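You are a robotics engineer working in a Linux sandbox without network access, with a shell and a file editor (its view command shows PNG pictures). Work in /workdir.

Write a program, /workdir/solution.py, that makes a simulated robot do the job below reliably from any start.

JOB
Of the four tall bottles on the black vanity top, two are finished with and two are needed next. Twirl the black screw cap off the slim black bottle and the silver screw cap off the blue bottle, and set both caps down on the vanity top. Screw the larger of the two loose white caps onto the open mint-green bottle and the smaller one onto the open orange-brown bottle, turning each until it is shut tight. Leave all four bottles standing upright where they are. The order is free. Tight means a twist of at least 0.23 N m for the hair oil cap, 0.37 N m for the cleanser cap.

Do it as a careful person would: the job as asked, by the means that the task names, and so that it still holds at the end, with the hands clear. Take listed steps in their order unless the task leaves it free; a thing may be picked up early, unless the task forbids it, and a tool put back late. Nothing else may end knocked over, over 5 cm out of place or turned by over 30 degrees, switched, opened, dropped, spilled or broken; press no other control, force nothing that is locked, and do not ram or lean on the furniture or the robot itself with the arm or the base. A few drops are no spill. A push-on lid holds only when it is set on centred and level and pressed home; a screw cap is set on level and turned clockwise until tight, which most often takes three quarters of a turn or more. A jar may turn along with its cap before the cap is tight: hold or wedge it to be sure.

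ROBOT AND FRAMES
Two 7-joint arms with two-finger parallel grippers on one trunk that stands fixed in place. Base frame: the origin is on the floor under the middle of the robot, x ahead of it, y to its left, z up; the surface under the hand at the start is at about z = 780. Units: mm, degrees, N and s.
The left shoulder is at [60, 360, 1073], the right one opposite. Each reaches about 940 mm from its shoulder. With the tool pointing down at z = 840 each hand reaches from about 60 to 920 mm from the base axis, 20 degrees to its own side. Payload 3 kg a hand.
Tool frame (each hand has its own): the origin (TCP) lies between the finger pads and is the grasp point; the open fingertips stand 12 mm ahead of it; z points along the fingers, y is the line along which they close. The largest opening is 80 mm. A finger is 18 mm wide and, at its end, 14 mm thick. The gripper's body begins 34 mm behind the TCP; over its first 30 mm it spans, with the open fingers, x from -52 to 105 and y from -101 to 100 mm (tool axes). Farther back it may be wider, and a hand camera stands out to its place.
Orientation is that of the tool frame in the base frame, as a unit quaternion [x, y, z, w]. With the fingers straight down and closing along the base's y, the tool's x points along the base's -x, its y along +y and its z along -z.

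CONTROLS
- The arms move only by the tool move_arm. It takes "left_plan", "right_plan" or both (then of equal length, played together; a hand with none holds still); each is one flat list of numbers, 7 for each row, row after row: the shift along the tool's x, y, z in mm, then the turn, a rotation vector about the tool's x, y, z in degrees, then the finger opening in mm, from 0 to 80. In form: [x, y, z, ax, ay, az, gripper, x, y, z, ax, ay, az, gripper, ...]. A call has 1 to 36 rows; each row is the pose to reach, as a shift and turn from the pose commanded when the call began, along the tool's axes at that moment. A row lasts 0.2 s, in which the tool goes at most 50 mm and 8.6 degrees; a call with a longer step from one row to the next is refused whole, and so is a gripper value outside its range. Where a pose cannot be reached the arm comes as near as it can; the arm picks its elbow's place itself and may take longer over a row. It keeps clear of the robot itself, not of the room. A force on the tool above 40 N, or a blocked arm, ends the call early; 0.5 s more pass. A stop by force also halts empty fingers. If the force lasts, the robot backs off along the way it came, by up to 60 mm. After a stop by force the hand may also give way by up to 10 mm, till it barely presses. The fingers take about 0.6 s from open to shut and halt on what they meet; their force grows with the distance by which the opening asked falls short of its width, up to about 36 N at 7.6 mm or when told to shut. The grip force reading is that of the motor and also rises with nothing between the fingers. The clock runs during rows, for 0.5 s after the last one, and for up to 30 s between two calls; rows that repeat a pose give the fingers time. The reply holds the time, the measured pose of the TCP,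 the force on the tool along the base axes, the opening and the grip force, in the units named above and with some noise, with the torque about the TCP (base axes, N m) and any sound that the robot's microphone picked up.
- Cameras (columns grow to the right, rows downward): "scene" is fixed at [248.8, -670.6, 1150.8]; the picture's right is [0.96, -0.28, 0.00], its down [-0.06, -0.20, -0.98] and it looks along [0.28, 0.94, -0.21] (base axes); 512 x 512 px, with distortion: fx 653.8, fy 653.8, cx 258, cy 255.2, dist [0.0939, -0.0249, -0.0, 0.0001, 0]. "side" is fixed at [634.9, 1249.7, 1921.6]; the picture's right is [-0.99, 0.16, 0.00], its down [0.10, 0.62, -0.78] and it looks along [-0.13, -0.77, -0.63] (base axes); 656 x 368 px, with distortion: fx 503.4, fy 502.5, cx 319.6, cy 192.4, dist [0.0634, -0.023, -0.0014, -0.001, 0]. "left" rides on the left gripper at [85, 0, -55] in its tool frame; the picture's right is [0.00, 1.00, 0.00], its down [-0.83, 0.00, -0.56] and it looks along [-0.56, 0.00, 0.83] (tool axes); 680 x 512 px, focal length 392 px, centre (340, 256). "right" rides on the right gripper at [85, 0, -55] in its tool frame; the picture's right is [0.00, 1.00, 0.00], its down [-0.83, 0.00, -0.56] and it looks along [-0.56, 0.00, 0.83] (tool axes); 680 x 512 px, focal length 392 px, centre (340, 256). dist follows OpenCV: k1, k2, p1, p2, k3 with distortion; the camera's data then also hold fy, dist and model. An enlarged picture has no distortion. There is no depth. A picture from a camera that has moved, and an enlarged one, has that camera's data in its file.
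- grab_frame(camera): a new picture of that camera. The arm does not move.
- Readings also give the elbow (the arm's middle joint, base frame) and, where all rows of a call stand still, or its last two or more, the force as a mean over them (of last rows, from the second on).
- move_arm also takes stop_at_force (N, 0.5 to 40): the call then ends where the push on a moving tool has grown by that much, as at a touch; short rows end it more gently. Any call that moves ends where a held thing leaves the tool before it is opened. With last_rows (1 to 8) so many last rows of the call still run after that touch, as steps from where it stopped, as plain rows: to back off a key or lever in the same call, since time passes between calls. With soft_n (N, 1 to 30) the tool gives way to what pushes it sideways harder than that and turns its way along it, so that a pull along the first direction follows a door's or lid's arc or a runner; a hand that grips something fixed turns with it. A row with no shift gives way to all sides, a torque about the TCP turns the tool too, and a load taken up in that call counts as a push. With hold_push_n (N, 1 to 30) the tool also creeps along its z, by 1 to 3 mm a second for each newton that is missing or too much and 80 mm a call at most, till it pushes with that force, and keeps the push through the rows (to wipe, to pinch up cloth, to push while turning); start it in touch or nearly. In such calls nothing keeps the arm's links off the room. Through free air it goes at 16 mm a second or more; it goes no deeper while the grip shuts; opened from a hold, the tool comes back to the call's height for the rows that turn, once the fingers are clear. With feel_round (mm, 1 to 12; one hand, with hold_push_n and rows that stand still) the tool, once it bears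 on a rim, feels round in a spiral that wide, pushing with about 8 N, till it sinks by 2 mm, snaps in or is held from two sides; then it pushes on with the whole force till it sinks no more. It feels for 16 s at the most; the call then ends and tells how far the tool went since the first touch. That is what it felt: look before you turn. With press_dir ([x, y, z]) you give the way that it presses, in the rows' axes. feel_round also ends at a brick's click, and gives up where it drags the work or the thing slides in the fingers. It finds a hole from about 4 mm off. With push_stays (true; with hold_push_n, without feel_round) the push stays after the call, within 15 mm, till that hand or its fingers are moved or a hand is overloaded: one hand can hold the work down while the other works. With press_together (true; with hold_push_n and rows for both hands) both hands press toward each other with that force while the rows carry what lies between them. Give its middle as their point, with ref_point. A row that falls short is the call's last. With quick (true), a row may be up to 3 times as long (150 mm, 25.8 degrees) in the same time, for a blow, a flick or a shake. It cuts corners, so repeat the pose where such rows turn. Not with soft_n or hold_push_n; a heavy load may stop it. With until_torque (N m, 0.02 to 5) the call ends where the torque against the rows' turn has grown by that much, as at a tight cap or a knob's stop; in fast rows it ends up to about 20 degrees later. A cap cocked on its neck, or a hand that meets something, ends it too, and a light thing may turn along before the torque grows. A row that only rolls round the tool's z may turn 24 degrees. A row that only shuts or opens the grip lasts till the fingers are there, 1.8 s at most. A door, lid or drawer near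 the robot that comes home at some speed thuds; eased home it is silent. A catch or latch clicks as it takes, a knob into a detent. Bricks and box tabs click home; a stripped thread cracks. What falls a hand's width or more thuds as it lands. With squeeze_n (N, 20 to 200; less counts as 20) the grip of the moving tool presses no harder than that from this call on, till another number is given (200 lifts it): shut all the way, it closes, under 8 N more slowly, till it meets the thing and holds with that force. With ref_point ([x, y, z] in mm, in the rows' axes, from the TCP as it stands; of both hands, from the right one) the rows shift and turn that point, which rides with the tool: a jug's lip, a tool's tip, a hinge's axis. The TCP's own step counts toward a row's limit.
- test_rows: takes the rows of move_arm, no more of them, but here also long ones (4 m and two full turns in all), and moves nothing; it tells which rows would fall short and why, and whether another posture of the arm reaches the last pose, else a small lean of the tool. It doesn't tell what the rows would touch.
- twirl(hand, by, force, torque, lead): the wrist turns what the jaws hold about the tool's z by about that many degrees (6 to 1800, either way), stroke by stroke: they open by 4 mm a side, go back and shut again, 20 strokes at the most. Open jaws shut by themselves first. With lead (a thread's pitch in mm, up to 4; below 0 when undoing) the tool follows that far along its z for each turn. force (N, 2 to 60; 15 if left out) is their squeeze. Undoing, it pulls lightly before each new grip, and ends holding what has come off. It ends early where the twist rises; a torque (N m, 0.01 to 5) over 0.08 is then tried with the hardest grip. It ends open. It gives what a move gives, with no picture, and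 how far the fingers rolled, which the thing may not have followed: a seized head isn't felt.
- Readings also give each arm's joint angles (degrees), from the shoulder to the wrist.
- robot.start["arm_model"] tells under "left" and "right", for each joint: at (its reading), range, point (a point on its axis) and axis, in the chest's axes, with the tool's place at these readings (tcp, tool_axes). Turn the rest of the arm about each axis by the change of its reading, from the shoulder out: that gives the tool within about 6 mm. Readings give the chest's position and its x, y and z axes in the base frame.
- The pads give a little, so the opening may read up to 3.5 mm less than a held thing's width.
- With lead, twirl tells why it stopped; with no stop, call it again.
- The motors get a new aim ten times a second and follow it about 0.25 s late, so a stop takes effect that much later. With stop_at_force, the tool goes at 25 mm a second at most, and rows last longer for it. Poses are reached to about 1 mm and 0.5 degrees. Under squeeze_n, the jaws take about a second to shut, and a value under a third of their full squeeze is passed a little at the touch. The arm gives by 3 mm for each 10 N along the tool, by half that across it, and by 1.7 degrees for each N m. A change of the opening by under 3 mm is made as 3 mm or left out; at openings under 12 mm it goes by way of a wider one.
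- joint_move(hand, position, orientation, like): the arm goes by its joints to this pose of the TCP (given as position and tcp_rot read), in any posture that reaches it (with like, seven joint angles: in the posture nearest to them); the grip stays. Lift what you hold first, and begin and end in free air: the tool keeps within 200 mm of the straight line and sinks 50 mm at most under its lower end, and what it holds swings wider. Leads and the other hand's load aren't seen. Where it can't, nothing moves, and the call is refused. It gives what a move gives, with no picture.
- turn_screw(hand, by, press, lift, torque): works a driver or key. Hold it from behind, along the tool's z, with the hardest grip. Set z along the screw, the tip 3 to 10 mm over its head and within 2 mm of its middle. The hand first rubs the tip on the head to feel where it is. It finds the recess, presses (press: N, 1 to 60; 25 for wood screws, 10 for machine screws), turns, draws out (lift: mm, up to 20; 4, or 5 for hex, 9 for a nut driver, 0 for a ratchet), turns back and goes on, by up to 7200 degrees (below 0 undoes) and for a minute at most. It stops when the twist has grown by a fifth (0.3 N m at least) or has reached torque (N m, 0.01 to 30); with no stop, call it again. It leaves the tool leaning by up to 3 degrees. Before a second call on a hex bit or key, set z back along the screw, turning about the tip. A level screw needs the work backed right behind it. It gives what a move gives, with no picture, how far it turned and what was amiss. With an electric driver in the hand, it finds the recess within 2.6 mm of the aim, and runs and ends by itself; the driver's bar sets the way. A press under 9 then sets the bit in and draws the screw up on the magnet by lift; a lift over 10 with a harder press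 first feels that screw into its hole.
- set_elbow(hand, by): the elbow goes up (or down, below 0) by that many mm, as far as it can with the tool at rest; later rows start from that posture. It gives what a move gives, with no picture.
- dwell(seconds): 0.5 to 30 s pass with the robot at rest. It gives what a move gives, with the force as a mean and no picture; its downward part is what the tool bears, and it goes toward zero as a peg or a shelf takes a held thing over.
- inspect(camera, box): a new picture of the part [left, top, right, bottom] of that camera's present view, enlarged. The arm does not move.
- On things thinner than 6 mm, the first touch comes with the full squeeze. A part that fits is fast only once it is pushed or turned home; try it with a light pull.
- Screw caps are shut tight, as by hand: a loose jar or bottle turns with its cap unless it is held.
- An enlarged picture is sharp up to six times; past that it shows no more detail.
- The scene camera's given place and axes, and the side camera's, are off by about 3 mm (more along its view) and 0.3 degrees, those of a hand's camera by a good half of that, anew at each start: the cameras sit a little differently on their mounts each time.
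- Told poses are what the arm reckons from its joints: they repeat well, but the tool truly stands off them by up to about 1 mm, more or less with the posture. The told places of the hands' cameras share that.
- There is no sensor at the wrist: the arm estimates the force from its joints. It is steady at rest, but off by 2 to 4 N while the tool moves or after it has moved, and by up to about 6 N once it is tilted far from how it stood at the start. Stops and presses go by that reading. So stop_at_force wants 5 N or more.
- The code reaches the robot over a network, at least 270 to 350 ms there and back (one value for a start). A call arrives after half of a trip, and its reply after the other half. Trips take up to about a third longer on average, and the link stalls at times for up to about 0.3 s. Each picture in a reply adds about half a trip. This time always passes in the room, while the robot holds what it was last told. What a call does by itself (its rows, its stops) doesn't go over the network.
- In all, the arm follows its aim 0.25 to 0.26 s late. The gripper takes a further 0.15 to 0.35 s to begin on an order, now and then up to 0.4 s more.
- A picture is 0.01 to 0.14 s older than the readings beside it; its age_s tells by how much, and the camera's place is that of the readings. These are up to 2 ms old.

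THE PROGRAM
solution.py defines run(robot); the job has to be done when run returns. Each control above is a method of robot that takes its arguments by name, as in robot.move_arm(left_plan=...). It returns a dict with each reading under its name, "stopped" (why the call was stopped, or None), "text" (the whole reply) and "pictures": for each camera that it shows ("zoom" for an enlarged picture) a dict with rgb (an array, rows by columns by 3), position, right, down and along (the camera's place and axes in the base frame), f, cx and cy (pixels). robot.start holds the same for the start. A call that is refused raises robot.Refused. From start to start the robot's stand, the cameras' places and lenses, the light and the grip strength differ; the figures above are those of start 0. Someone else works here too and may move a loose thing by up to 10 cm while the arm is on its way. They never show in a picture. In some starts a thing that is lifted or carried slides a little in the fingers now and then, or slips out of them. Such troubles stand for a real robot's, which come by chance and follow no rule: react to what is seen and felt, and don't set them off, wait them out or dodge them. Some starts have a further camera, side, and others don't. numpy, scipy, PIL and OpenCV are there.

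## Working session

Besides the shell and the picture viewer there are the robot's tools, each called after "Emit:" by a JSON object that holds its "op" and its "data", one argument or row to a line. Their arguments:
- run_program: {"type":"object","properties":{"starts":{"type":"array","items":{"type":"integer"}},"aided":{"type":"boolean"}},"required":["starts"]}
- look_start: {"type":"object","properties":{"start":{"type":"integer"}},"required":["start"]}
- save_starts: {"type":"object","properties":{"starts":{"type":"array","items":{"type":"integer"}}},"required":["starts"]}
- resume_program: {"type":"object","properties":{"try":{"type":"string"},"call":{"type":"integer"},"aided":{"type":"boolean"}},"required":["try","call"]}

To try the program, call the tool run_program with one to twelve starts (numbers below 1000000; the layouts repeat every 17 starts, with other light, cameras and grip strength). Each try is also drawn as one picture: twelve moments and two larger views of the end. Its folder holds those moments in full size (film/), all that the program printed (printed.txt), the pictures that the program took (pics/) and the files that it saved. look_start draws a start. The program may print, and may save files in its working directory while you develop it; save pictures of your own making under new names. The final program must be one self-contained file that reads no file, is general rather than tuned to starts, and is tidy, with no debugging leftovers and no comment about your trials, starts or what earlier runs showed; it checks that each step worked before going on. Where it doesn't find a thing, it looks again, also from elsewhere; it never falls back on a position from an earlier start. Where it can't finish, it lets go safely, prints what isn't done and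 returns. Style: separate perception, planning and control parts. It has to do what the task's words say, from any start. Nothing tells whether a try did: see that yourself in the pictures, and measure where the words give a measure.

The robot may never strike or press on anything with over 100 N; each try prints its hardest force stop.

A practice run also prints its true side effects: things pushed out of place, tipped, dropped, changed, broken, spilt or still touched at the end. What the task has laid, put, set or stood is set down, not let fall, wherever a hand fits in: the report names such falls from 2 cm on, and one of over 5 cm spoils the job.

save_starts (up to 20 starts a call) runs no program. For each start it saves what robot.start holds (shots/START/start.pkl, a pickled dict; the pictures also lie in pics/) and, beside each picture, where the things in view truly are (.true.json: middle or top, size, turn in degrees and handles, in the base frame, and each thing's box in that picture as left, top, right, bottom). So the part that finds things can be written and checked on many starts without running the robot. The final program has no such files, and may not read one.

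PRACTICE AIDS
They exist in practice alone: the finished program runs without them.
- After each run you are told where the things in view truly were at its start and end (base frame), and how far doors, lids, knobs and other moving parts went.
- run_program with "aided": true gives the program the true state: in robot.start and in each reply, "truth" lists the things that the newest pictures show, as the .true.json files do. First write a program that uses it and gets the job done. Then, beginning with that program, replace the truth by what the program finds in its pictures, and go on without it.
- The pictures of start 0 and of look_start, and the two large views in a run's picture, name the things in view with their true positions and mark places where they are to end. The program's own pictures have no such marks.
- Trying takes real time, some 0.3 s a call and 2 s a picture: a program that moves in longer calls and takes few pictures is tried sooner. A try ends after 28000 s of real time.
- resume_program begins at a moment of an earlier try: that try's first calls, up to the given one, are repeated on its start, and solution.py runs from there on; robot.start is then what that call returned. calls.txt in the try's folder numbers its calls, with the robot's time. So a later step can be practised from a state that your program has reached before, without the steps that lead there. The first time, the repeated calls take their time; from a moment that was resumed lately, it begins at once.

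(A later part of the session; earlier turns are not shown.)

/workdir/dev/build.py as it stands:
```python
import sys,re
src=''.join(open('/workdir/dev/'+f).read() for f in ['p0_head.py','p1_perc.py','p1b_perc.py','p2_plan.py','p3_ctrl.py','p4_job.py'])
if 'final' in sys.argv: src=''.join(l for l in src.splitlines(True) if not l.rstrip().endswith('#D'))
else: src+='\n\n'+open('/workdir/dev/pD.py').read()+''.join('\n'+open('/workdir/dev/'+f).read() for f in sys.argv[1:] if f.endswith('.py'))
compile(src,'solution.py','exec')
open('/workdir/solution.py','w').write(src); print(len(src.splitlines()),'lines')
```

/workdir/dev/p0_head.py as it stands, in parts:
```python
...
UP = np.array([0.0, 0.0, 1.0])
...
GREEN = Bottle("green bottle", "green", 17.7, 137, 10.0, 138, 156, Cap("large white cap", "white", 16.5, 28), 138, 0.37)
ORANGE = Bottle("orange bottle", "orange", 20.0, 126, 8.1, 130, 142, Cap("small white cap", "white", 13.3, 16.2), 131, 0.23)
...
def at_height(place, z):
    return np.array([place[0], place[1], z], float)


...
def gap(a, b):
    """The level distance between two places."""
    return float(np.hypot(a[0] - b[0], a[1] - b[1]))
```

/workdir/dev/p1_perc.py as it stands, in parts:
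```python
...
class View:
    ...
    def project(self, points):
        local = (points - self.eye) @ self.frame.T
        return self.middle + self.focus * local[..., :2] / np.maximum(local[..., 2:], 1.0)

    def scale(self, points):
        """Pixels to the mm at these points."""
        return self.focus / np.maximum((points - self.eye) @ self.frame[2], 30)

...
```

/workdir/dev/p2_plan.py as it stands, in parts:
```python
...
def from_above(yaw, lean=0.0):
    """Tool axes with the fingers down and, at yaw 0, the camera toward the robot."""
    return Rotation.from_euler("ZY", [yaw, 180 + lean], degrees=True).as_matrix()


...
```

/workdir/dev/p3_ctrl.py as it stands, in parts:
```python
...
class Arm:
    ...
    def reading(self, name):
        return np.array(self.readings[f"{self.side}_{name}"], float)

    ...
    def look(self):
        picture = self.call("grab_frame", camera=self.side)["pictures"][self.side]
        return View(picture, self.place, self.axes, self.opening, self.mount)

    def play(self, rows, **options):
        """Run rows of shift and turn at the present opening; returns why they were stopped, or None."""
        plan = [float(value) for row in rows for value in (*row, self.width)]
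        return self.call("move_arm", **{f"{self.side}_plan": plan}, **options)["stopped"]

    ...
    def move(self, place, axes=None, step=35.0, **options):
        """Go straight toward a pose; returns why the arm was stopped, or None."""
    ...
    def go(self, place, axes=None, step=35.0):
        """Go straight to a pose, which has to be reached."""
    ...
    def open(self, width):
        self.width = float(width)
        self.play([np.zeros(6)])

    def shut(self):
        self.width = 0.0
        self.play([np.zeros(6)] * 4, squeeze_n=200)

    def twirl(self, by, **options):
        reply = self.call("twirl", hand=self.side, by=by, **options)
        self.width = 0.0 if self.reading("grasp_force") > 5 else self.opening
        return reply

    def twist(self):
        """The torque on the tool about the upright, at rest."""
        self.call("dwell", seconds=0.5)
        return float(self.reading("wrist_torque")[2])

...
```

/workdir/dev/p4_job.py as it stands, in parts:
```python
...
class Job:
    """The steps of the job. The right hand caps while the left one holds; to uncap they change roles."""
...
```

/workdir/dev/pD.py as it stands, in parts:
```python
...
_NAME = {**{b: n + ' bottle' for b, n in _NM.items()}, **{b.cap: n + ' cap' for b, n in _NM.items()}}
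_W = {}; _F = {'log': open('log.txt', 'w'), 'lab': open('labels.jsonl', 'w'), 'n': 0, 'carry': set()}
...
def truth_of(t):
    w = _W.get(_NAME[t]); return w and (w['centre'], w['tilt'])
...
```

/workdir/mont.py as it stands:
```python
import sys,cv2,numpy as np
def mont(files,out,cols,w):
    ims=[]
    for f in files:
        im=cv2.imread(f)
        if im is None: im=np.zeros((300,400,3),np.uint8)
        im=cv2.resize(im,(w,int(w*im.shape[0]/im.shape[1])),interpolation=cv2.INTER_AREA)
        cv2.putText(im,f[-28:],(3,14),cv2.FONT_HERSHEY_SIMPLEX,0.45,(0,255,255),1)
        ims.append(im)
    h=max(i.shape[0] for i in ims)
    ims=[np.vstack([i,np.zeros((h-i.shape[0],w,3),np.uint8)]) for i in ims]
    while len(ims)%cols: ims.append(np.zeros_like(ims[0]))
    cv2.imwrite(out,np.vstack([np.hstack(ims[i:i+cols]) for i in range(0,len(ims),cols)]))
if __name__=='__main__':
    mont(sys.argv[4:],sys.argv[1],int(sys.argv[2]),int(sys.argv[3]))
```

```bash
cd /workdir && sed -n 468,498p runs/009_start5/log.txt | cut -c1-250; grep -n "twirl" dev/base.py dev/e5.py | cut -c1-200; grep -h -i "twirl\|rolled" runs/006_start2/printed.txt | cut -c1-300 | head
```

```text
# 193 ['seat', 'close_bottle'] move_arm right {}  [ 631.6 -196.6  945.6] o 26.3 23.1 F [ 1. -1.  2.] Tz -0.05 q [ 116.   -0.   47. -136.] t 416.3
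# 194 ['lower', 'seat'] move_arm right {'stop_at_force': 6.0} stopped in row 6 (right hand): the force on the tool changed by as much as was asked; the commanded pose now lies on the row's line, as far along as the tool got [ 632.  -195.9  932.3] o 2
   seat small white cap [0. 0. 0. 0.] [-0.05 -0.   13.5 ] 8.2 [ 1.3 -1.9  2.2]
# 195 ['twirl', 'tighten'] twirl right {'by': 720, 'force': 20, 'lead': 3.0, 'torque': 0.35} the twist at the wrist rose to the torque asked for [ 632.2 -195.3  929.6] o 41.1 0.1 F [ 1. -2.  0.] Tz 0.01 q [116.  19.  47. 102.] t 436.2
   fingers rolled: 236.0 | strokes: 3 | stopped: the twist at the wrist rose to the torque asked for
# 196 ['shut', 'tighten'] move_arm right {'squeeze_n': 200}  [ 632.3 -195.3  929.6] o 26.3 23.5 F [ 1. -1.  0.] Tz 0.01 q [116.  19.  47. 102.] t 438.2
# 197 ['tighten', 'close_bottle'] move_arm right {'until_torque': 0.35} stopped in row 4 (right hand): the torque grew by the amount asked; the commanded pose is now the measured one [ 632.3 -195.4  929.6] o 26.3 22.7 F [ 1. -1. -1.] Tz 0.13 q [116. 
# 198 ['twist', 'tighten'] dwell right {'seconds': 0.5}  [ 632.3 -195.4  929.6] o 26.3 22.6 F [ 1. -1. -1.] Tz 0.11 q [116.  19.  47. 104.] t 441.4
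# 199 ['open', 'tighten'] move_arm right {}  [ 632.3 -195.5  929.6] o 36.3 0.1 F [ 1. -1. -1.] Tz 0.02 q [116.  19.  47. 104.] t 442.8
# 200 ['twist', 'tighten'] dwell right {'seconds': 0.5}  [ 632.3 -195.4  929.6] o 36.3 0.1 F [ 1. -1. -1.] Tz 0.01 q [116.  19.  47. 104.] t 444.1
   proof orange bottle [0.1  0.09]
# 201 ['shut', 'tighten'] move_arm right {'squeeze_n': 200}  [ 632.3 -195.5  929.6] o 26.3 22.7 F [ 1. -1. -1.] Tz 0.04 q [116.  19.  47. 104.] t 446.1
# 202 ['tighten', 'close_bottle'] move_arm right {'until_torque': 0.35} stopped in row 6 (right hand): the torque grew by the amount asked; the commanded pose is now the measured one [ 632.4 -195.4  929.6] o 26.3 22.9 F [ 2. -1. -1.] Tz 0.12 q [116. 
# 203 ['twist', 'tighten'] dwell right {'seconds': 0.5}  [ 632.3 -195.4  929.6] o 26.3 23.0 F [ 1. -1. -1.] Tz 0.12 q [116.  19.  47. 107.] t 450.1
# 204 ['open', 'tighten'] move_arm right {}  [ 632.3 -195.4  929.6] o 36.3 0.0 F [ 1. -1. -1.] Tz 0.02 q [116.  19.  47. 107.] t 451.3
# 205 ['twist', 'tighten'] dwell right {'seconds': 0.5}  [ 632.3 -195.4  929.6] o 36.3 0.1 F [ 1. -1. -1.] Tz 0.02 q [116.  19.  47. 107.] t 452.6
   proof orange bottle [0.1  0.08]
# 206 ['shut', 'tighten'] move_arm right {'squeeze_n': 200}  [ 632.4 -195.4  929.6] o 26.3 22.5 F [ 1. -1. -1.] Tz 0.03 q [116.  19.  47. 107.] t 454.6
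# 207 ['tighten', 'close_bottle'] move_arm right {'until_torque': 0.35} stopped in row 4 (right hand): the torque grew by the amount asked; the commanded pose is now the measured one [ 632.3 -195.5  929.6] o 26.3 22.7 F [ 2. -2.  0.] Tz 0.06 q [116. 
# 208 ['twist', 'tighten'] dwell right {'seconds': 0.5}  [ 632.3 -195.5  929.6] o 26.3 23.2 F [ 2. -2.  0.] Tz 0.07 q [116.  19.  47. 108.] t 457.5
# 209 ['open', 'tighten'] move_arm right {}  [ 632.3 -195.5  929.6] o 36.3 0.0 F [ 1. -2.  0.] Tz -0.01 q [116.  19.  47. 108.] t 458.9
# 210 ['twist', 'tighten'] dwell right {'seconds': 0.5}  [ 632.3 -195.5  929.6] o 36.3 0.0 F [ 2. -2.  0.] Tz -0.02 q [116.  19.  47. 108.] t 460.1
   proof orange bottle [0.09 0.09]
# 211 ['shut', 'tighten'] move_arm right {'squeeze_n': 200}  [ 632.3 -195.5  929.6] o 26.3 22.6 F [ 2. -2.  0.] Tz -0.02 q [116.  19.  47. 108.] t 462.1
# 212 ['tighten', 'close_bottle'] move_arm right {'until_torque': 0.35} stopped in row 8 (right hand): the torque grew by the amount asked; the commanded pose is now the measured one [ 632.4 -195.1  929.6] o 26.3 22.6 F [-0. -2.  0.] Tz 0.07 q [116. 
# 213 ['twist', 'tighten'] dwell right {'seconds': 0.5}  [ 632.4 -195.1  929.7] o 26.3 23.1 F [-1. -2.  0.] Tz 0.06 q [116.  19.  47. 112.] t 466.4
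# 214 ['open', 'tighten'] move_arm right {}  [ 632.4 -195.1  929.6] o 36.3 0.1 F [-1. -2.  0.] Tz -0.01 q [116.  19.  47. 112.] t 467.8
# 215 ['twist', 'tighten'] dwell right {'seconds': 0.5}  [ 632.4 -195.1  929.6] o 36.3 0.0 F [-1. -2.  0.] Tz -0.03 q [116.  19.  47. 112.] t 469.1
   proof orange bottle [0.09 0.05]
   SETBACK the small white cap does not bear the twist asked for
# 216 ['open', 'clear_hands'] move_arm right {}  [ 632.4 -195.1  929.7] o 56.2 0.0 F [-1. -2.  0.] Tz -0.03 q [116.  19.  47. 112.] t 470.3
dev/e5.py:64:                r=b.call('twirl',hand='right',by=900,force=20,lead=2.5,torque=tq); brief(r); b.show('right')
dev/e5.py:77:        r=b.call('twirl',hand='left',by=-1080,force=40,lead=-2.5,torque=1.0); brief(r); b.g['left']=0
# 37 twirl {'hand': 'right', 'by': 900, 'force': 20, 'lead': 2.5, 'torque': 0.52} stopped: the twist at the wrist rose to the torque asked for pics [] t 91.6
!! >> fingers rolled: 342.0 | strokes: 4 | stopped: the twist at the wrist rose to the torque asked for
# 75 twirl {'hand': 'right', 'by': 900, 'force': 20, 'lead': 2.5, 'torque': 0.35} stopped: None pics [] t 205.0
!! >> fingers rolled: 900.0 | strokes: 6
# 103 twirl {'hand': 'left', 'by': -1080, 'force': 40, 'lead': -2.5, 'torque': 1.0} stopped: it has come off its thread and is still held pics [] t 278.1
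!! >> fingers rolled: -270.0 | strokes: 3 | stopped: it has come off its thread and is still held
# 134 twirl {'hand': 'left', 'by': -1080, 'force': 40, 'lead': -2.5, 'torque': 1.0} stopped: it has come off its thread and is still held pics [] t 361.2
!! >> fingers rolled: -440.0 | strokes: 3 | stopped: it has come off its thread and is still held
```

```bash
cd /workdir && sed -n 60,67p runs/009_start5/calls.txt | cut -c1-160; grep "^# \(9[7-9]\|10[0-6]\) " runs/009_start5/log.txt | cut -c1-170
cat > dev/x2.py <<'E'
def run(robot):
    job = Job(robot); top, holder = job.right, job.left
    def shot():
        v = holder.look(); c = v.project(top.place); h = 45 * v.scale(top.place)
        print('pix', c, h, truth_of(GREEN.cap), truth_of(GREEN), top.place, top.opening, top.reading('ft_force'))
        top.look()
    top.width = 0; shot()
    top.open(56); shot()
    print(top.move(top.place + 25 * UP, step=5.0, stop_at_force=8)); shot()
    top.open(80); shot()
E
cd dev && python3 build.py x2.py
```

```text
60 107.0 s grab_frame
61 109.3 s move_arm
62 111.8 s move_arm
63 156.6 s twirl
64 158.0 s move_arm
65 159.6 s move_arm
66 161.2 s move_arm
67 162.2 s move_arm
# 97 ['survey', 'recover'] look left
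# 98 ['survey', 'recover'] look right
# 99 ['stand_by', 'take_roles'] move_arm left {}  [ 520.1  319.9 1129.8] o 79.9 0.1 F [-0.  0. -0.] Tz 0.01 q [128.  -1.  69.   5.] t 229.1
# 100 ['stand_by', 'take_roles'] move_arm left {}  [ 520.5  320.2 1130.7] o 79.9 0.1 F [ 0.  1. -1.] Tz -0.21 q [132. -56.  83.  -4.] t 232.1
# 101 ['stand_by', 'take_roles'] move_arm left {}  [ 519.9  319.9 1129. ] o 79.9 0.2 F [-1.  1. -1.] Tz -0.27 q [ 154. -100.   72.  -44.] t 235.1
# 102 ['stand_by', 'survey'] move_arm left {}  [ 520.   320.3 1130.2] o 79.9 0.1 F [-1.  1. -2.] Tz -0.18 q [132. -56.  82.  -4.] t 238.2
# 103 ['stand_by', 'survey'] move_arm left {}  [ 520.1  319.5 1130.4] o 79.9 0.1 F [-0.  1. -1.] Tz -0.03 q [128.  -0.  69.   6.] t 241.2
# 104 ['survey', 'recover'] move_arm right {}  [ 469.8 -149.7 1130.3] o 55.9 0.1 F [ 0. -1. -1.] Tz 0.02 q [129.   2.  69.  26.] t 243.0
# 105 ['survey', 'recover'] move_arm left {}  [ 469.3  150.6 1130. ] o 79.9 0.1 F [-0.  0. -1.] Tz 0.05 q [128.   4.  69.  24.] t 245.0
# 106 ['survey', 'recover'] look left
1254 lines
```

Emit:
{"op": "resume_program", "data": {
  "try": "009_start5",
  "call": 63,
  "aided": true
}}

```text
start 5: the program ran to its end; ended at 165 s after 11 calls; force stops 0; side effects: cleanser is still touched; cleanser/cap is still touched; picture: runs/010_start5/film.png
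truly, at the start (base frame, mm): styling gel bottle middle [622.0, 193.0, 861.0], turned -88.0 degrees; toner bottle middle [625.0, 63.0, 851.0], turned -88.0 degrees; cleanser bottle middle [629.0, -67.0, 863.0], turned -88.0 degrees; hair oil bottle middle [633.0, -197.0, 856.0], turned -88.0 degrees; styling gel cap middle [622.0, 193.0, 932.0], turned -88.0 degrees; toner cap middle [625.0, 63.0, 914.0], turned -88.0 degrees; powder brush middle [859.0, 372.0, 1232.0], turned -88.0 degrees; buffing brush middle [834.0, 403.0, 1224.0], turned -88.0 degrees; lily hair clip middle [850.0, -543.0, 1042.0], turned -131.0 degrees; potted succulent middle [833.0, -375.0, 880.0], turned -88.0 degrees; brush holder middle [870.0, 407.0, 1183.0], turned -88.0 degrees; liner brush middle [833.0, 440.0, 1223.0], turned -88.0 degrees; claw clip jaw middle [887.0, -499.0, 1020.0], turned to -0.0 degrees (shut 0.0, open 38.0); blush brush middle [883.0, 393.0, 1228.0], turned -88.0 degrees; claw clip middle [889.0, -487.0, 997.0], turned -131.0 degrees; trinket box lid middle [871.0, 393.0, 1029.0], turned to -0.0 degrees (shut 0.0, open 95.0)
truly, at the end (base frame, mm): styling gel bottle middle [622.0, 193.0, 861.0], turned -88.0 degrees; toner bottle middle [625.0, 63.0, 851.0], turned -88.0 degrees; cleanser bottle middle [625.0, -70.0, 869.0], turned -89.0 degrees; hair oil bottle middle [633.0, -197.0, 856.0], turned -88.0 degrees; cleanser cap middle [610.0, -70.0, 942.0], turned -169.0 degrees; glass plate middle [664.0, -6.0, 782.0], turned -87.0 degrees; toner cap middle [625.0, 63.0, 914.0], turned -88.0 degrees; hair oil cap middle [543.0, -200.0, 793.0], turned -88.0 degrees; end vanity drawer middle [611.0, -222.0, 682.0], slid to 0.0 (shut 0.0, open 281.0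); mirror dimmer key middle [855.0, -33.0, 789.0], slid to -0.0 (shut 0.0, open 2.0); mirror power key middle [854.0, 3.0, 789.0], slid to -0.0 (shut 0.0, open 2.0); styling gel cap middle [622.0, 193.0, 932.0], turned -88.0 degrees; mirror colour key middle [853.0, 39.0, 789.0], slid to -0.0 (shut 0.0, open 2.0); wide vanity drawer middle [575.0, 144.0, 682.0], slid to 24.0 (shut 0.0, open 281.0); cherry lip oil cap middle [871.0, -231.0, 848.0], turned -88.0 degrees; cherry lip oil bottle middle [871.0, -231.0, 825.0], turned -88.0 degrees
truly, parts that move: claw clip jaw turns from 0 (shut) to 38 (open) degrees: -0 at the start, -0 to -0 on the way, -0 at the end; trinket box lid turns from 0 (shut) to 95 (open) degrees: -0 at the start, -0 to -0 on the way, -0 at the end; mirror dimmer key slides from 0 (shut) to 2 (open) mm: -0 at the start, -0 to -0 on the way, -0 at the end; mirror power key slides from 0 (shut) to 2 (open) mm: -0 at the start, -0 to -0 on the way, -0 at the end; mirror colour key slides from 0 (shut) to 2 (open) mm: -0 at the start, -0 to -0 on the way, -0 at the end; wide vanity drawer slides from 0 (shut) to 281 (open) mm: 24 at the start, 24 to 24 on the way, 24 at the end; end vanity drawer slides from 0 (shut) to 281 (open) mm: 0 at the start, 0 to 0 on the way, 0 at the end
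pix [341.41   8.79] 384.03782743194506 ([628.0, -66.0, 938.0], 2) ([630.0, -66.0, 864.0], 2) [628.  -65.7 943.4] 32.9 [ 0.8 -2.  -2.1]
pix [336.8   32.28] 363.1406943111669 ([618.0, -68.0, 939.0], 9) ([630.0, -67.0, 866.0], 9) [627.8 -65.9 942.1] 55.1 [ 4.5 -1.1 -4.3]
stopped in row 3 (right hand): the force on the tool changed by as much as was asked; the commanded pose now lies on the row's line, as far along as the tool got
MOVED 7 cleanser bottle [630.0, -67.0, 866.0] [630.0, -68.0, 869.0] 9
pix [334.33  34.62] 360.2283100917864 ([618.0, -68.0, 942.0], 9) ([630.0, -68.0, 869.0], 9) [627.9 -66.3 944.9] 55.5 [ 2.6 -1.4 -1.4]
MOVED 10 cleanser bottle [630.0, -68.0, 869.0] [625.0, -70.0, 869.0] 11
pix [323.89  35.55] 310.36411232536824 ([610.0, -70.0, 942.0], 11) ([625.0, -70.0, 869.0], 11) [630.1 -66.6 944.8] 77.3 [11.5 -0.8 -3.9]
```

```bash
cd /workdir && ls runs/010_start5/pics/*.png | xargs -n1 basename | tr '\n' ' '; mkdir -p v; python3 mont.py a 4 420 $(ls runs/010_start5/pics/*.png | grep -v 000_ | head -8); ls v | head -30
```

```text
081_left.png 082_right.png 084_left.png 085_right.png 087_left.png 088_right.png 090_left.png 091_right.png a.png
b.png
left.png
right.png
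scene.pngTraceback (most recent call last):
  File "/workdir/mont.py", line 15, in <module>
    mont(sys.argv[4:],sys.argv[1],int(sys.argv[2]),int(sys.argv[3]))
    ~~~~^^^^^^^^^^^^^^^^^^^^^^^^^^^^^^^^^^^^^^^^^^^^^^^^^^^^^^^^^^^^
  File "/workdir/mont.py", line 13, in mont
    cv2.imwrite(out,np.vstack([np.hstack(ims[i:i+cols]) for i in range(0,len(ims),cols)]))
    ~~~~~~~~~~~^^^^^^^^^^^^^^^^^^^^^^^^^^^^^^^^^^^^^^^^^^^^^^^^^^^^^^^^^^^^^^^^^^^^^^^^^^^
cv2.error: OpenCV(4.12.0) /io/opencv/modules/imgcodecs/src/loadsave.cpp:1051: error: (-2:Unspecified error) could not find a writer for the specified extension in function 'imwrite_'
```

```bash
cd /workdir && python3 mont.py v/a.png 4 420 $(ls runs/010_start5/pics/*.png | grep -v 000_ | head -8)
```

```text
(no output)
```

View /workdir/v/a.png

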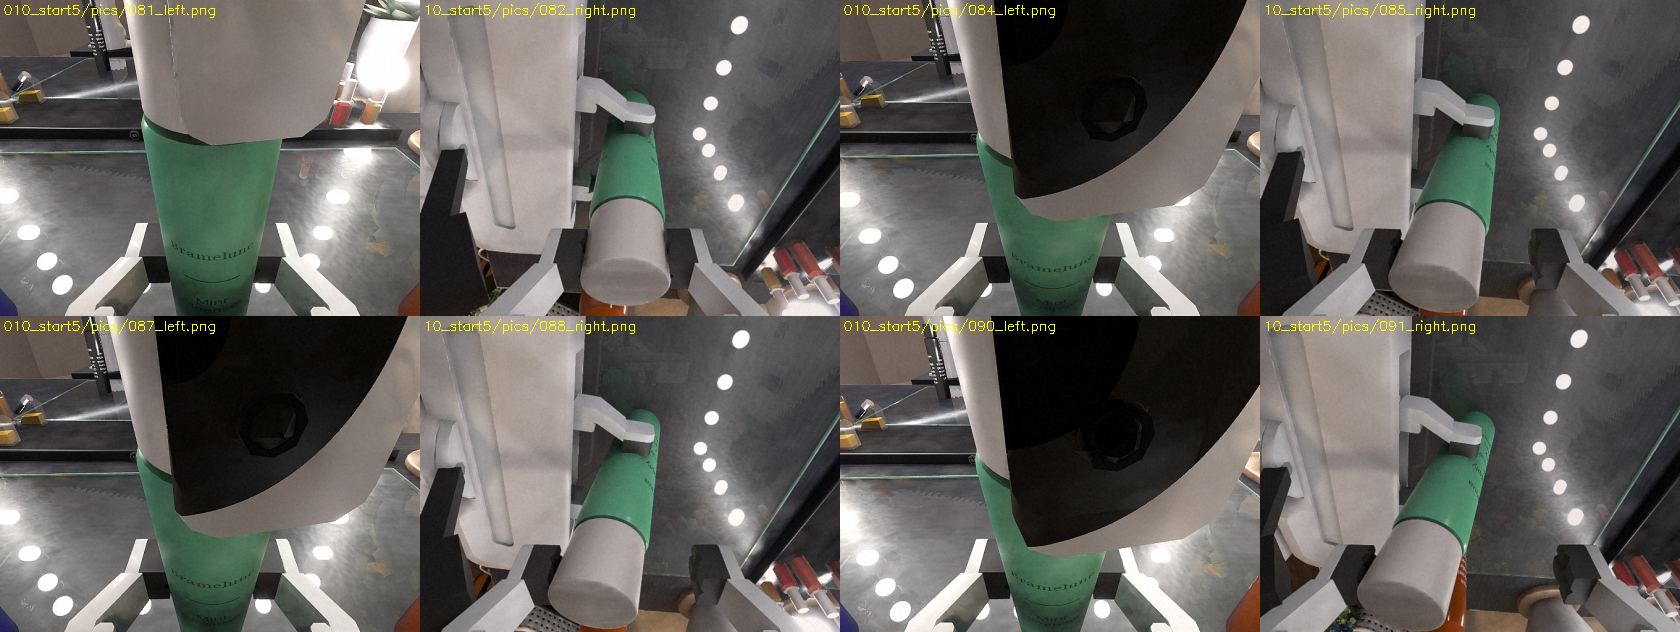

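```bash
cd /workdir && cat > dev/x2.py <<'E'
def run(robot):
    job = Job(robot); top, holder = job.right, job.left
    b = GREEN if top.opening > 30 else ORANGE
    def tr():
        top.look(); return _W[_NAME[b.cap]]['centre'], [v for k, v in _W[_NAME[b.cap]].items() if 'turn' in k or 'yaw' in k], [v for k, v in _W[_NAME[b]].items() if 'turn' in k or 'yaw' in k]
    top.width = 0; print(tr())
    r = top.twirl(720, force=12, lead=3); print(r['stopped'], r.get('fingers rolled'), r.get('strokes'), top.place, top.reading('joint angles')[6], tr())
    top.go(top.place, from_above(90))
    top.shut(); z = top.twist(), holder.reading('wrist_torque')[2]
    for i in range(22):
        top.play([(0, 0, 0, 0, 0, 2)] * 3)
        a = top.reading('wrist_torque')[2] - z[0], holder.reading('wrist_torque')[2] - z[1]
        print(i, np.round(a, 2), round(top.twist() - z[0], 2), top.opening, top.reading('joint angles')[6], tr() if i % 2 else '')
E
cd dev && python3 build.py x2.py
```

```text
1257 lines
```

Emit:
{"op": "resume_program", "data": {
  "try": "009_start5",
  "call": 62,
  "aided": true
}}

```text
start 5: the program ran to its end; ended at 247 s after 62 calls; force stops 0; side effects: cleanser is still touched; cleanser/cap is still touched; picture: runs/011_start5/film.png
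truly, at the start (base frame, mm): styling gel bottle middle [622.0, 193.0, 861.0], turned -88.0 degrees; toner bottle middle [625.0, 63.0, 851.0], turned -88.0 degrees; cleanser bottle middle [629.0, -67.0, 863.0], turned -88.0 degrees; hair oil bottle middle [633.0, -197.0, 856.0], turned -88.0 degrees; styling gel cap middle [622.0, 193.0, 932.0], turned -88.0 degrees; toner cap middle [625.0, 63.0, 914.0], turned -88.0 degrees; powder brush middle [859.0, 372.0, 1232.0], turned -88.0 degrees; buffing brush middle [834.0, 403.0, 1224.0], turned -88.0 degrees; lily hair clip middle [850.0, -543.0, 1042.0], turned -131.0 degrees; potted succulent middle [833.0, -375.0, 880.0], turned -88.0 degrees; brush holder middle [870.0, 407.0, 1183.0], turned -88.0 degrees; liner brush middle [833.0, 440.0, 1223.0], turned -88.0 degrees; claw clip jaw middle [887.0, -499.0, 1020.0], turned to -0.0 degrees (shut 0.0, open 38.0); blush brush middle [883.0, 393.0, 1228.0], turned -88.0 degrees; claw clip middle [889.0, -487.0, 997.0], turned -131.0 degrees; trinket box lid middle [871.0, 393.0, 1029.0], turned to -0.0 degrees (shut 0.0, open 95.0)
truly, at the end (base frame, mm): styling gel bottle middle [622.0, 193.0, 861.0], turned -88.0 degrees; toner bottle middle [625.0, 63.0, 851.0], turned -88.0 degrees; cleanser bottle middle [630.0, -65.0, 864.0], turned -89.0 degrees; hair oil bottle middle [633.0, -197.0, 856.0], turned -88.0 degrees; cleanser cap middle [628.0, -65.0, 938.0], turned 165.0 degrees; glass plate middle [664.0, -6.0, 782.0], turned -87.0 degrees; toner cap middle [625.0, 63.0, 914.0], turned -88.0 degrees; hair oil cap middle [543.0, -200.0, 793.0], turned -88.0 degrees; end vanity drawer middle [611.0, -222.0, 682.0], slid to 0.0 (shut 0.0, open 281.0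); mirror dimmer key middle [855.0, -33.0, 789.0], slid to -0.0 (shut 0.0, open 2.0); mirror power key middle [854.0, 3.0, 789.0], slid to -0.0 (shut 0.0, open 2.0); mirror colour key middle [853.0, 39.0, 789.0], slid to -0.0 (shut 0.0, open 2.0); styling gel cap middle [622.0, 193.0, 932.0], turned -88.0 degrees; wide vanity drawer middle [575.0, 144.0, 682.0], slid to 24.0 (shut 0.0, open 281.0); cherry lip oil cap middle [871.0, -231.0, 848.0], turned -88.0 degrees; cherry lip oil bottle middle [871.0, -231.0, 825.0], turned -88.0 degrees
truly, parts that move: claw clip jaw turns from 0 (shut) to 38 (open) degrees: -0 at the start, -0 to -0 on the way, -0 at the end; trinket box lid turns from 0 (shut) to 95 (open) degrees: -0 at the start, -0 to -0 on the way, -0 at the end; mirror dimmer key slides from 0 (shut) to 2 (open) mm: -0 at the start, -0 to -0 on the way, -0 at the end; mirror power key slides from 0 (shut) to 2 (open) mm: -0 at the start, -0 to -0 on the way, -0 at the end; mirror colour key slides from 0 (shut) to 2 (open) mm: -0 at the start, -0 to -0 on the way, -0 at the end; wide vanity drawer slides from 0 (shut) to 281 (open) mm: 24 at the start, 24 to 24 on the way, 24 at the end; end vanity drawer slides from 0 (shut) to 281 (open) mm: 0 at the start, 0 to 0 on the way, 0 at the end
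([629.0, -66.0, 940.0], [62.0], [-88.0])
None 410.0 8 [626.4 -64.9 941.5] 106.5 ([620.0, -66.0, 938.0], [-169.0], [-89.0])
0 [ 0.06 -0.01] 0.07 33.3 -51.6 
1 [0.03 0.1 ] 0.04 33.3 -49.6 ([627.0, -66.0, 938.0], [-163.0], [-89.0])
2 [0.07 0.17] 0.07 33.3 -48.0 
3 [0.08 0.14] 0.08 32.9 -46.1 ([627.0, -66.0, 938.0], [-167.0], [-89.0])
4 [0.07 0.15] 0.08 32.9 -44.3 
5 [-0.02  0.16] 0.0 32.9 -42.4 ([627.0, -66.0, 938.0], [-170.0], [-89.0])
6 [0.02 0.03] 0.11 32.9 -40.4 
7 [0.14 0.14] 0.11 32.9 -38.5 ([627.0, -66.0, 938.0], [-175.0], [-89.0])
8 [0.12 0.14] 0.13 32.9 -36.6 
9 [0.16 0.12] 0.18 32.9 -34.7 ([627.0, -66.0, 938.0], [-179.0], [-89.0])
10 [0.14 0.11] 0.06 32.9 -33.1 
11 [0.13 0.09] 0.14 32.9 -31.0 ([627.0, -66.0, 938.0], [177.0], [-89.0])
12 [ 0.16 -0.06] 0.16 32.9 -29.3 
13 [ 0.27 -0.03] 0.21 32.9 -27.2 ([627.0, -66.0, 938.0], [173.0], [-89.0])
14 [ 0.29 -0.09] 0.29 32.9 -26.0 
15 [ 0.31 -0.21] 0.3 32.9 -23.8 ([627.0, -66.0, 938.0], [169.0], [-89.0])
16 [ 0.36 -0.34] 0.37 32.9 -22.0 
17 [ 0.42 -0.19] 0.42 32.9 -19.9 ([627.0, -66.0, 938.0], [167.0], [-89.0])
18 [ 0.47 -0.24] 0.47 32.9 -18.1 
19 [ 0.32 -0.17] 0.32 32.9 -16.1 ([627.0, -66.0, 938.0], [165.0], [-89.0])
20 [ 0.43 -0.18] 0.45 32.9 -14.4 
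21 [ 0.36 -0.14] 0.34 32.9 -12.1 ([628.0, -65.0, 938.0], [165.0], [-89.0])
```

```bash
cd /workdir && grep "^# \(3[6-9]\|4[0-6]\) " runs/009_start5/log.txt | cut -c1-170; grep -n "squeeze\|def grip\|def close\|def shut" dev/base.py dev/e5.py | cut -c1-220; grep -h "'shut', 'pick'" runs/007_start5/log.txt | cut -c1-120; cat > dev/x2.py <<'E'
def run(robot):
    job = Job(robot); top, holder = job.right, job.left
    b = GREEN
    def tr():
        top.look(); w = _W[_NAME[b.cap]]
        return ((np.array(w['centre']) - top.place) @ top.axes).round(1), [v for k, v in w.items() if 'turn' in k or 'yaw' in k], top.opening
    top.width = 0; print(tr())
    top.open(45); print(tr())
    p = top.place
    for yaw in range(2, 34, 2):
        top.go(p, from_above(yaw)); top.shut(); o = top.opening; top.open(45); print(yaw, o, tr())
E
cd dev && python3 build.py x2.py
```

```text
# 36 ['reach_for', '<genexpr>'] look right
# 37 ['reach_for', '<genexpr>'] move_arm right {}  [539.6 -70.7 849.9] o 57.0 0.0 F [-0. -1. -0.] Tz 0.05 q [125. -14.  34.  39.] t 73.0
# 38 ['reach_for', '<genexpr>'] look right
# 39 ['reach_for', '<genexpr>'] move_arm right {'stop_at_force': 8}  [538.6 -70.8 804.3] o 57.0 0.1 F [ 1. -1.  1.] Tz 0.05 q [124. -17.  29.  42.] t 76.3
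# 40 ['reach_for', '<genexpr>'] look right
# 41 ['shut', 'pick'] move_arm right {'squeeze_n': 200}  [538.8 -70.9 804.5] o 32.6 23.4 F [ 1. -1.  1.] Tz 0.05 q [124. -17.  29.  42.] t 78.9
# 42 ['pick', 'close_bottle'] look right
# 43 ['rise', 'pick'] move_arm right {}  [538.5 -70.9 834.1] o 32.6 23.0 F [ 1. -2. -0.] Tz -0.08 q [125. -15.  32.  40.] t 81.2
# 44 ['rise', 'pick'] move_arm right {}  [ 538.   -70.6 1006.4] o 32.6 23.0 F [ 2. -3. -3.] Tz -0.09 q [121.  -3.  53.  32.] t 83.5
# 45 ['close_bottle', 'do'] move_arm right {}  [ 629.2  -67.2 1005.1] o 32.6 23.7 F [-1. -2.  0.] Tz -0.11 q [102.  -9.  58.  31.] t 85.0
# 46 ['hold', 'close_bottle'] move_arm left {}  [ 502.2  125.2 1060. ] o 79.9 0.0 F [-0.  2. -1.] Tz -0.52 q [ 148. -104.   77.  -34.] t 87.0
dev/base.py:71:    def grip(s,h,g,rows=1,**k):
dev/e5.py:30:        b.grip(h,0,rows=8,squeeze_n=200)
# 38 ['shut', 'pick'] move_arm right {'squeeze_n': 200}  [539.3 -70.9 805.1] o 32.9 23.2 F [ 1. -2.  1.] Tz 0.09 q [124.
# 90 ['shut', 'pick'] move_arm right {'squeeze_n': 200}  [542.9 -67.8 804.7] o 32.6 23.5 F [ 1. -1. -0.] Tz 0.02 q [123.
# 182 ['shut', 'pick'] move_arm right {'squeeze_n': 200}  [ 542.2 -200.8  798.6] o 26.3 22.8 F [ 0. -2.  1.] Tz 0.05 q [
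1255 lines
```

Emit:
{"op": "resume_program", "data": {
  "try": "009_start5",
  "call": 41,
  "aided": true
}}

```text
start 5: the program ran to its end; ended at 158 s after 67 calls; force stops 0; side effects: cleanser/cap is still touched; picture: runs/012_start5/film.png
truly, at the start (base frame, mm): styling gel bottle middle [622.0, 193.0, 861.0], turned -88.0 degrees; toner bottle middle [625.0, 63.0, 851.0], turned -88.0 degrees; cleanser bottle middle [629.0, -67.0, 863.0], turned -88.0 degrees; hair oil bottle middle [633.0, -197.0, 856.0], turned -88.0 degrees; styling gel cap middle [622.0, 193.0, 932.0], turned -88.0 degrees; toner cap middle [625.0, 63.0, 914.0], turned -88.0 degrees; powder brush middle [859.0, 372.0, 1232.0], turned -88.0 degrees; buffing brush middle [834.0, 403.0, 1224.0], turned -88.0 degrees; lily hair clip middle [850.0, -543.0, 1042.0], turned -131.0 degrees; potted succulent middle [833.0, -375.0, 880.0], turned -88.0 degrees; brush holder middle [870.0, 407.0, 1183.0], turned -88.0 degrees; liner brush middle [833.0, 440.0, 1223.0], turned -88.0 degrees; claw clip jaw middle [887.0, -499.0, 1020.0], turned to -0.0 degrees (shut 0.0, open 38.0); blush brush middle [883.0, 393.0, 1228.0], turned -88.0 degrees; claw clip middle [889.0, -487.0, 997.0], turned -131.0 degrees; trinket box lid middle [871.0, 393.0, 1029.0], turned to -0.0 degrees (shut 0.0, open 95.0)
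truly, at the end (base frame, mm): styling gel bottle middle [622.0, 193.0, 861.0], turned -88.0 degrees; toner bottle middle [625.0, 63.0, 851.0], turned -88.0 degrees; cleanser bottle middle [629.0, -67.0, 863.0], turned -88.0 degrees; hair oil bottle middle [633.0, -197.0, 856.0], turned -88.0 degrees; cleanser cap middle [542.0, -76.0, 800.0], turned -58.0 degrees; hair oil cap middle [543.0, -200.0, 793.0], turned -88.0 degrees; glass plate middle [664.0, -6.0, 782.0], turned -87.0 degrees; toner cap middle [625.0, 63.0, 914.0], turned -88.0 degrees; end vanity drawer middle [611.0, -222.0, 682.0], slid to 0.0 (shut 0.0, open 281.0); wide vanity drawer middle [575.0, 144.0, 682.0], slid to 24.0 (shut 0.0, open 281.0); styling gel cap middle [622.0, 193.0, 932.0], turned -88.0 degrees; mirror dimmer key middle [855.0, -33.0, 789.0], slid to -0.0 (shut 0.0, open 2.0); mirror power key middle [854.0, 3.0, 789.0], slid to -0.0 (shut 0.0, open 2.0); mirror colour key middle [853.0, 39.0, 789.0], slid to -0.0 (shut 0.0, open 2.0); buffing brush middle [834.0, 403.0, 1224.0], turned -88.0 degrees; brow pencil cap middle [861.0, 434.0, 1063.0], turned -88.0 degrees
truly, parts that move: claw clip jaw turns from 0 (shut) to 38 (open) degrees: -0 at the start, -0 to -0 on the way, -0 at the end; trinket box lid turns from 0 (shut) to 95 (open) degrees: -0 at the start, -0 to -0 on the way, -0 at the end; mirror dimmer key slides from 0 (shut) to 2 (open) mm: -0 at the start, -0 to -0 on the way, -0 at the end; mirror power key slides from 0 (shut) to 2 (open) mm: -0 at the start, -0 to -0 on the way, -0 at the end; mirror colour key slides from 0 (shut) to 2 (open) mm: -0 at the start, -0 to -0 on the way, -0 at the end; wide vanity drawer slides from 0 (shut) to 281 (open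) mm: 24 at the start, 24 to 24 on the way, 24 at the end; end vanity drawer slides from 0 (shut) to 281 (open) mm: 0 at the start, 0 to 0 on the way, 0 at the end
(array([-0.1, -0.1,  5.7]), [-88.0], 32.6)
MOVED 3 cleanser cap [539.0, -71.0, 799.0] [539.0, -76.0, 800.0] 2
(array([ 0. , -5.1,  4.7]), [-88.0], 44.4)
2 32.6 (array([-0.7, -5.5,  4.7]), [-88.0], 44.8)
4 32.6 (array([ 0. , -5.6,  4.5]), [-86.0], 44.8)
6 32.6 (array([-0.4, -5.4,  4.7]), [-84.0], 44.8)
8 32.6 (array([-0.5, -6. ,  4.5]), [-82.0], 44.8)
10 32.6 (array([-0.5, -5.7,  4.6]), [-80.0], 44.8)
12 32.6 (array([-0.1, -6. ,  4.5]), [-78.0], 44.8)
14 32.6 (array([-0.1, -5.5,  5.3]), [-76.0], 44.8)
16 32.6 (array([-0.7, -5.4,  4.7]), [-74.0], 44.8)
18 32.6 (array([-0.6, -5.2,  5.6]), [-72.0], 44.8)
20 32.6 (array([-0.5, -5.3,  5.6]), [-70.0], 44.8)
22 32.6 (array([-0.3, -6.2,  5.3]), [-68.0], 44.8)
24 32.6 (array([-0.9, -5.9,  5.4]), [-66.0], 44.8)
26 32.6 (array([-0.5, -6. ,  4.7]), [-64.0], 44.8)
28 32.6 (array([-0.4, -6. ,  4.5]), [-62.0], 44.8)
30 32.6 (array([-0. , -6.3,  5.4]), [-60.0], 44.8)
32 32.6 (array([-0.3, -5.8,  5.2]), [-58.0], 44.8)
```

```bash
cd /workdir && cat > dev/x2.py <<'E'
def run(robot):
    job = Job(robot); top, holder = job.right, job.left
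    b = GREEN; rs = np.random.RandomState(1)
    def tr():
        top.look(); w = _W[_NAME[b.cap]]
        return np.array(w['centre']), [v for k, v in w.items() if 'turn' in k or 'yaw' in k][0]
    top.width = 57; c, turn = tr()
    def gentle():
        top.width = 0; top.play([np.zeros(6)] * 4, squeeze_n=20)
    def staged():
        top.open(37); top.shut()
    for name, how, offs in (('gentle', gentle, [0, 0, 0, 0, 4, 8, 12, 15, 20, 25]), ('staged', staged, [0, 0, 0, 0, 4, 8, 12, 15, 20, 25]), ('full', top.shut, [4, 8, 12, 15, 20, 25, 0, 0, 0, 0])):
        out = []
        for off in offs:
            top.go(at_height(c, 804.5) + rs.uniform(-.6, .6, 3), from_above(turn + 90 + off)); how(); o = top.opening; f = float(top.reading('grasp_force')); top.open(57)
            c, t2 = tr(); d = gap(c, top.place); out.append((off, o, f, t2 - turn, round(d))); turn = t2
            if d > 5: print(name, out, 'STUCK'); return
        print(name, out)
E
cd dev && python3 build.py x2.py
```

```text
1262 lines
```

Emit:
{"op": "resume_program", "data": {
  "try": "009_start5",
  "call": 40,
  "aided": true
}}

```text
start 5: the program ran to its end; ended at 193 s after 91 calls; force stops 0; side effects: cleanser/cap is still touched; picture: runs/013_start5/film.png
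truly, at the start (base frame, mm): styling gel bottle middle [622.0, 193.0, 861.0], turned -88.0 degrees; toner bottle middle [625.0, 63.0, 851.0], turned -88.0 degrees; cleanser bottle middle [629.0, -67.0, 863.0], turned -88.0 degrees; hair oil bottle middle [633.0, -197.0, 856.0], turned -88.0 degrees; styling gel cap middle [622.0, 193.0, 932.0], turned -88.0 degrees; toner cap middle [625.0, 63.0, 914.0], turned -88.0 degrees; powder brush middle [859.0, 372.0, 1232.0], turned -88.0 degrees; buffing brush middle [834.0, 403.0, 1224.0], turned -88.0 degrees; lily hair clip middle [850.0, -543.0, 1042.0], turned -131.0 degrees; potted succulent middle [833.0, -375.0, 880.0], turned -88.0 degrees; brush holder middle [870.0, 407.0, 1183.0], turned -88.0 degrees; liner brush middle [833.0, 440.0, 1223.0], turned -88.0 degrees; claw clip jaw middle [887.0, -499.0, 1020.0], turned to -0.0 degrees (shut 0.0, open 38.0); blush brush middle [883.0, 393.0, 1228.0], turned -88.0 degrees; claw clip middle [889.0, -487.0, 997.0], turned -131.0 degrees; trinket box lid middle [871.0, 393.0, 1029.0], turned to -0.0 degrees (shut 0.0, open 95.0)
truly, at the end (base frame, mm): styling gel bottle middle [622.0, 193.0, 861.0], turned -88.0 degrees; toner bottle middle [625.0, 63.0, 851.0], turned -88.0 degrees; cleanser bottle middle [629.0, -67.0, 863.0], turned -88.0 degrees; hair oil bottle middle [633.0, -197.0, 856.0], turned -88.0 degrees; cleanser cap middle [529.0, -55.0, 800.0], turned -83.0 degrees; hair oil cap middle [543.0, -200.0, 793.0], turned -88.0 degrees; glass plate middle [664.0, -6.0, 782.0], turned -87.0 degrees; toner cap middle [625.0, 63.0, 914.0], turned -88.0 degrees; end vanity drawer middle [611.0, -222.0, 682.0], slid to 0.0 (shut 0.0, open 281.0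); wide vanity drawer middle [575.0, 144.0, 682.0], slid to 24.0 (shut 0.0, open 281.0); styling gel cap middle [622.0, 193.0, 932.0], turned -88.0 degrees; mirror dimmer key middle [855.0, -33.0, 789.0], slid to -0.0 (shut 0.0, open 2.0); mirror power key middle [854.0, 3.0, 789.0], slid to -0.0 (shut 0.0, open 2.0); mirror colour key middle [853.0, 39.0, 789.0], slid to -0.0 (shut 0.0, open 2.0); buffing brush middle [834.0, 403.0, 1224.0], turned -88.0 degrees; brow pencil cap middle [861.0, 434.0, 1063.0], turned -88.0 degrees
truly, parts that move: claw clip jaw turns from 0 (shut) to 38 (open) degrees: -0 at the start, -0 to -0 on the way, -0 at the end; trinket box lid turns from 0 (shut) to 95 (open) degrees: -0 at the start, -0 to -0 on the way, -0 at the end; mirror dimmer key slides from 0 (shut) to 2 (open) mm: -0 at the start, -0 to -0 on the way, -0 at the end; mirror power key slides from 0 (shut) to 2 (open) mm: -0 at the start, -0 to -0 on the way, -0 at the end; mirror colour key slides from 0 (shut) to 2 (open) mm: -0 at the start, -0 to -0 on the way, -0 at the end; wide vanity drawer slides from 0 (shut) to 281 (open) mm: 24 at the start, 24 to 24 on the way, 24 at the end; end vanity drawer slides from 0 (shut) to 281 (open) mm: 0 at the start, 0 to 0 on the way, 0 at the end
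gentle [(0, 32.9, 18.5, 0.0, 0), (0, 32.9, 17.9, 0.0, 1), (0, 32.9, 18.8, 0.0, 1), (0, 32.9, 17.4, 0.0, 0), (4, 32.9, 18.6, -1.0, 1), (8, 32.6, 18.4, 0.0, 0), (12, 32.9, 18.3, 0.0, 0), (15, 32.2, 18.4, 1.0, 1), (20, 32.9, 18.8, 0.0, 0), (25, 32.6, 18.9, 0.0, 0)]
MOVED 91 cleanser cap [536.0, -66.0, 799.0] [529.0, -55.0, 800.0] 3
staged [(0, 32.9, 22.9, 0.0, 1), (0, 32.9, 22.8, 0.0, 1), (0, 32.9, 23.4, 0.0, 0), (0, 32.9, 22.9, 0.0, 1), (4, 32.9, 23.1, -1.0, 1), (8, 32.6, 23.1, -1.0, 0), (12, 32.2, 23.0, 0.0, 1), (15, 32.2, 23.1, 0.0, 1), (20, 32.2, 22.8, 7.0, 2), (25, 32.6, 23.5, 0.0, 12)] STUCK
```

```bash
cd /workdir && cat > dev/x2.py <<'E'
def run(robot):
    job = Job(robot); top, holder = job.right, job.left
    b = GREEN
    def tr():
        top.look(); w = _W[_NAME[b.cap]]
        return ((np.array(w['centre']) - top.place) @ top.axes).round(1), [v for k, v in w.items() if 'turn' in k or 'yaw' in k], w['tilt'], top.place, top.reading('ft_force'), top.reading('wrist_torque')[2]
    def zoom():
        v = top.look(); c = v.project(top.place); h = 36 * v.scale(top.place)
        robot.inspect(camera='right', box=[int(c[0]-h), int(c[1]-.6*h), int(c[0]+h), min(511, int(c[1]+.6*h))])
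    top.open(45); print(tr()); zoom()
    for f in (8, 15, 25):
        print(f, top.play([np.zeros(6)] * 5, hold_push_n=f), tr())
    zoom()
    for k in range(3):
        print(top.play([(0, 0, 0, 0, 0, 4 * i) for i in range(1, 6)], hold_push_n=15), tr())
    zoom()
    top.go(top.place + 25 * UP); print(tr())
E
cd dev && python3 build.py x2.py
```

```text
1261 lines
```

Emit:
{"op": "resume_program", "data": {
  "try": "009_start5",
  "call": 41,
  "aided": true
}}

```text
start 5: the program crashed; ended at 98 s after 21 calls; force stops 0; side effects: cleanser/cap is still touched; picture: runs/014_start5/film.png
truly, at the start (base frame, mm): styling gel bottle middle [622.0, 193.0, 861.0], turned -88.0 degrees; toner bottle middle [625.0, 63.0, 851.0], turned -88.0 degrees; cleanser bottle middle [629.0, -67.0, 863.0], turned -88.0 degrees; hair oil bottle middle [633.0, -197.0, 856.0], turned -88.0 degrees; styling gel cap middle [622.0, 193.0, 932.0], turned -88.0 degrees; toner cap middle [625.0, 63.0, 914.0], turned -88.0 degrees; powder brush middle [859.0, 372.0, 1232.0], turned -88.0 degrees; buffing brush middle [834.0, 403.0, 1224.0], turned -88.0 degrees; lily hair clip middle [850.0, -543.0, 1042.0], turned -131.0 degrees; potted succulent middle [833.0, -375.0, 880.0], turned -88.0 degrees; brush holder middle [870.0, 407.0, 1183.0], turned -88.0 degrees; liner brush middle [833.0, 440.0, 1223.0], turned -88.0 degrees; claw clip jaw middle [887.0, -499.0, 1020.0], turned to -0.0 degrees (shut 0.0, open 38.0); blush brush middle [883.0, 393.0, 1228.0], turned -88.0 degrees; claw clip middle [889.0, -487.0, 997.0], turned -131.0 degrees; trinket box lid middle [871.0, 393.0, 1029.0], turned to -0.0 degrees (shut 0.0, open 95.0)
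truly, at the end (base frame, mm): styling gel bottle middle [622.0, 193.0, 861.0], turned -88.0 degrees; toner bottle middle [625.0, 63.0, 851.0], turned -88.0 degrees; cleanser bottle middle [629.0, -67.0, 863.0], turned -88.0 degrees; hair oil bottle middle [633.0, -196.0, 856.0], turned -88.0 degrees; cleanser cap middle [534.0, -74.0, 817.0], turned -148.0 degrees; hair oil cap middle [543.0, -200.0, 793.0], turned -88.0 degrees; glass plate middle [664.0, -5.0, 782.0], turned -87.0 degrees; toner cap middle [625.0, 63.0, 914.0], turned -88.0 degrees; end vanity drawer middle [611.0, -222.0, 682.0], slid to 0.0 (shut 0.0, open 281.0); styling gel cap middle [622.0, 193.0, 932.0], turned -88.0 degrees; wide vanity drawer middle [575.0, 144.0, 682.0], slid to 24.0 (shut 0.0, open 281.0); mirror dimmer key middle [855.0, -33.0, 789.0], slid to -0.0 (shut 0.0, open 2.0); mirror power key middle [854.0, 3.0, 789.0], slid to -0.0 (shut 0.0, open 2.0); mirror colour key middle [853.0, 39.0, 789.0], slid to -0.0 (shut 0.0, open 2.0); buffing brush middle [834.0, 403.0, 1224.0], turned -88.0 degrees; liner brush middle [833.0, 440.0, 1223.0], turned -88.0 degrees
truly, parts that move: claw clip jaw turns from 0 (shut) to 38 (open) degrees: -0 at the start, -0 to -0 on the way, -0 at the end; trinket box lid turns from 0 (shut) to 95 (open) degrees: -0 at the start, -0 to -0 on the way, -0 at the end; end vanity drawer slides from 0 (shut) to 281 (open) mm: 0 at the start, 0 to 0 on the way, 0 at the end; wide vanity drawer slides from 0 (shut) to 281 (open) mm: 24 at the start, 24 to 24 on the way, 24 at the end; mirror dimmer key slides from 0 (shut) to 2 (open) mm: -0 at the start, -0 to -0 on the way, -0 at the end; mirror power key slides from 0 (shut) to 2 (open) mm: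 -0 at the start, -0 to -0 on the way, -0 at the end; mirror colour key slides from 0 (shut) to 2 (open) mm: -0 at the start, -0 to -0 on the way, -0 at the end
(array([ 0. , -5.1,  4.7]), [-88.0], 2, array([538.9, -70.9, 804.7]), array([ 1.4, -0.7,  0.7]), np.float64(0.07))
8 None (array([-0.8, -5.5,  5.6]), [-88.0], 2, array([539.1, -70.5, 804.6]), array([-0.7, -1.6,  7.5]), np.float64(0.02))
15 None (array([-0.5, -5.5,  5.5]), [-88.0], 2, array([539.3, -70.5, 804.5]), array([-1.9, -1.5, 14.1]), np.float64(0.01))
25 None (array([-0.3, -5.8,  5.5]), [-88.0], 1, array([539.5, -70.2, 804.5]), array([-4.6, -2. , 24.4]), np.float64(-0.05))
None (array([-0.4, -5.5,  5.3]), [-108.0], 2, array([542.3, -71.6, 804.3]), array([ 4. , -4. , 16.8]), np.float64(0.12))
None (array([-0.1, -5. ,  5.4]), [-128.0], 1, array([542.1, -72. , 804.4]), array([ 5.4, -6.3, 14.1]), np.float64(0.12))
None (array([ 0.6, -5.7,  4.6]), [-148.0], 2, array([542.1, -72.5, 804.6]), array([ 0.8, -6.5, 15.7]), np.float64(0.11))
Traceback (most recent call last):
  File "solution.py", line 1261, in run
    top.go(top.place + 25 * UP); print(tr())
    ~~~~~~^^^^^^^^^^^^^^^^^^^^^
  File "solution.py", line 768, in go
    raise Setback(f"the {self.side} arm did not reach its pose")
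<run_path>.Setback: the right arm did not reach its pose
```

```bash
cd /workdir && python3 mont.py v/a.png 2 700 $(ls runs/014_start5/pics/*zoom*.png)
```

```text
(no output)
```

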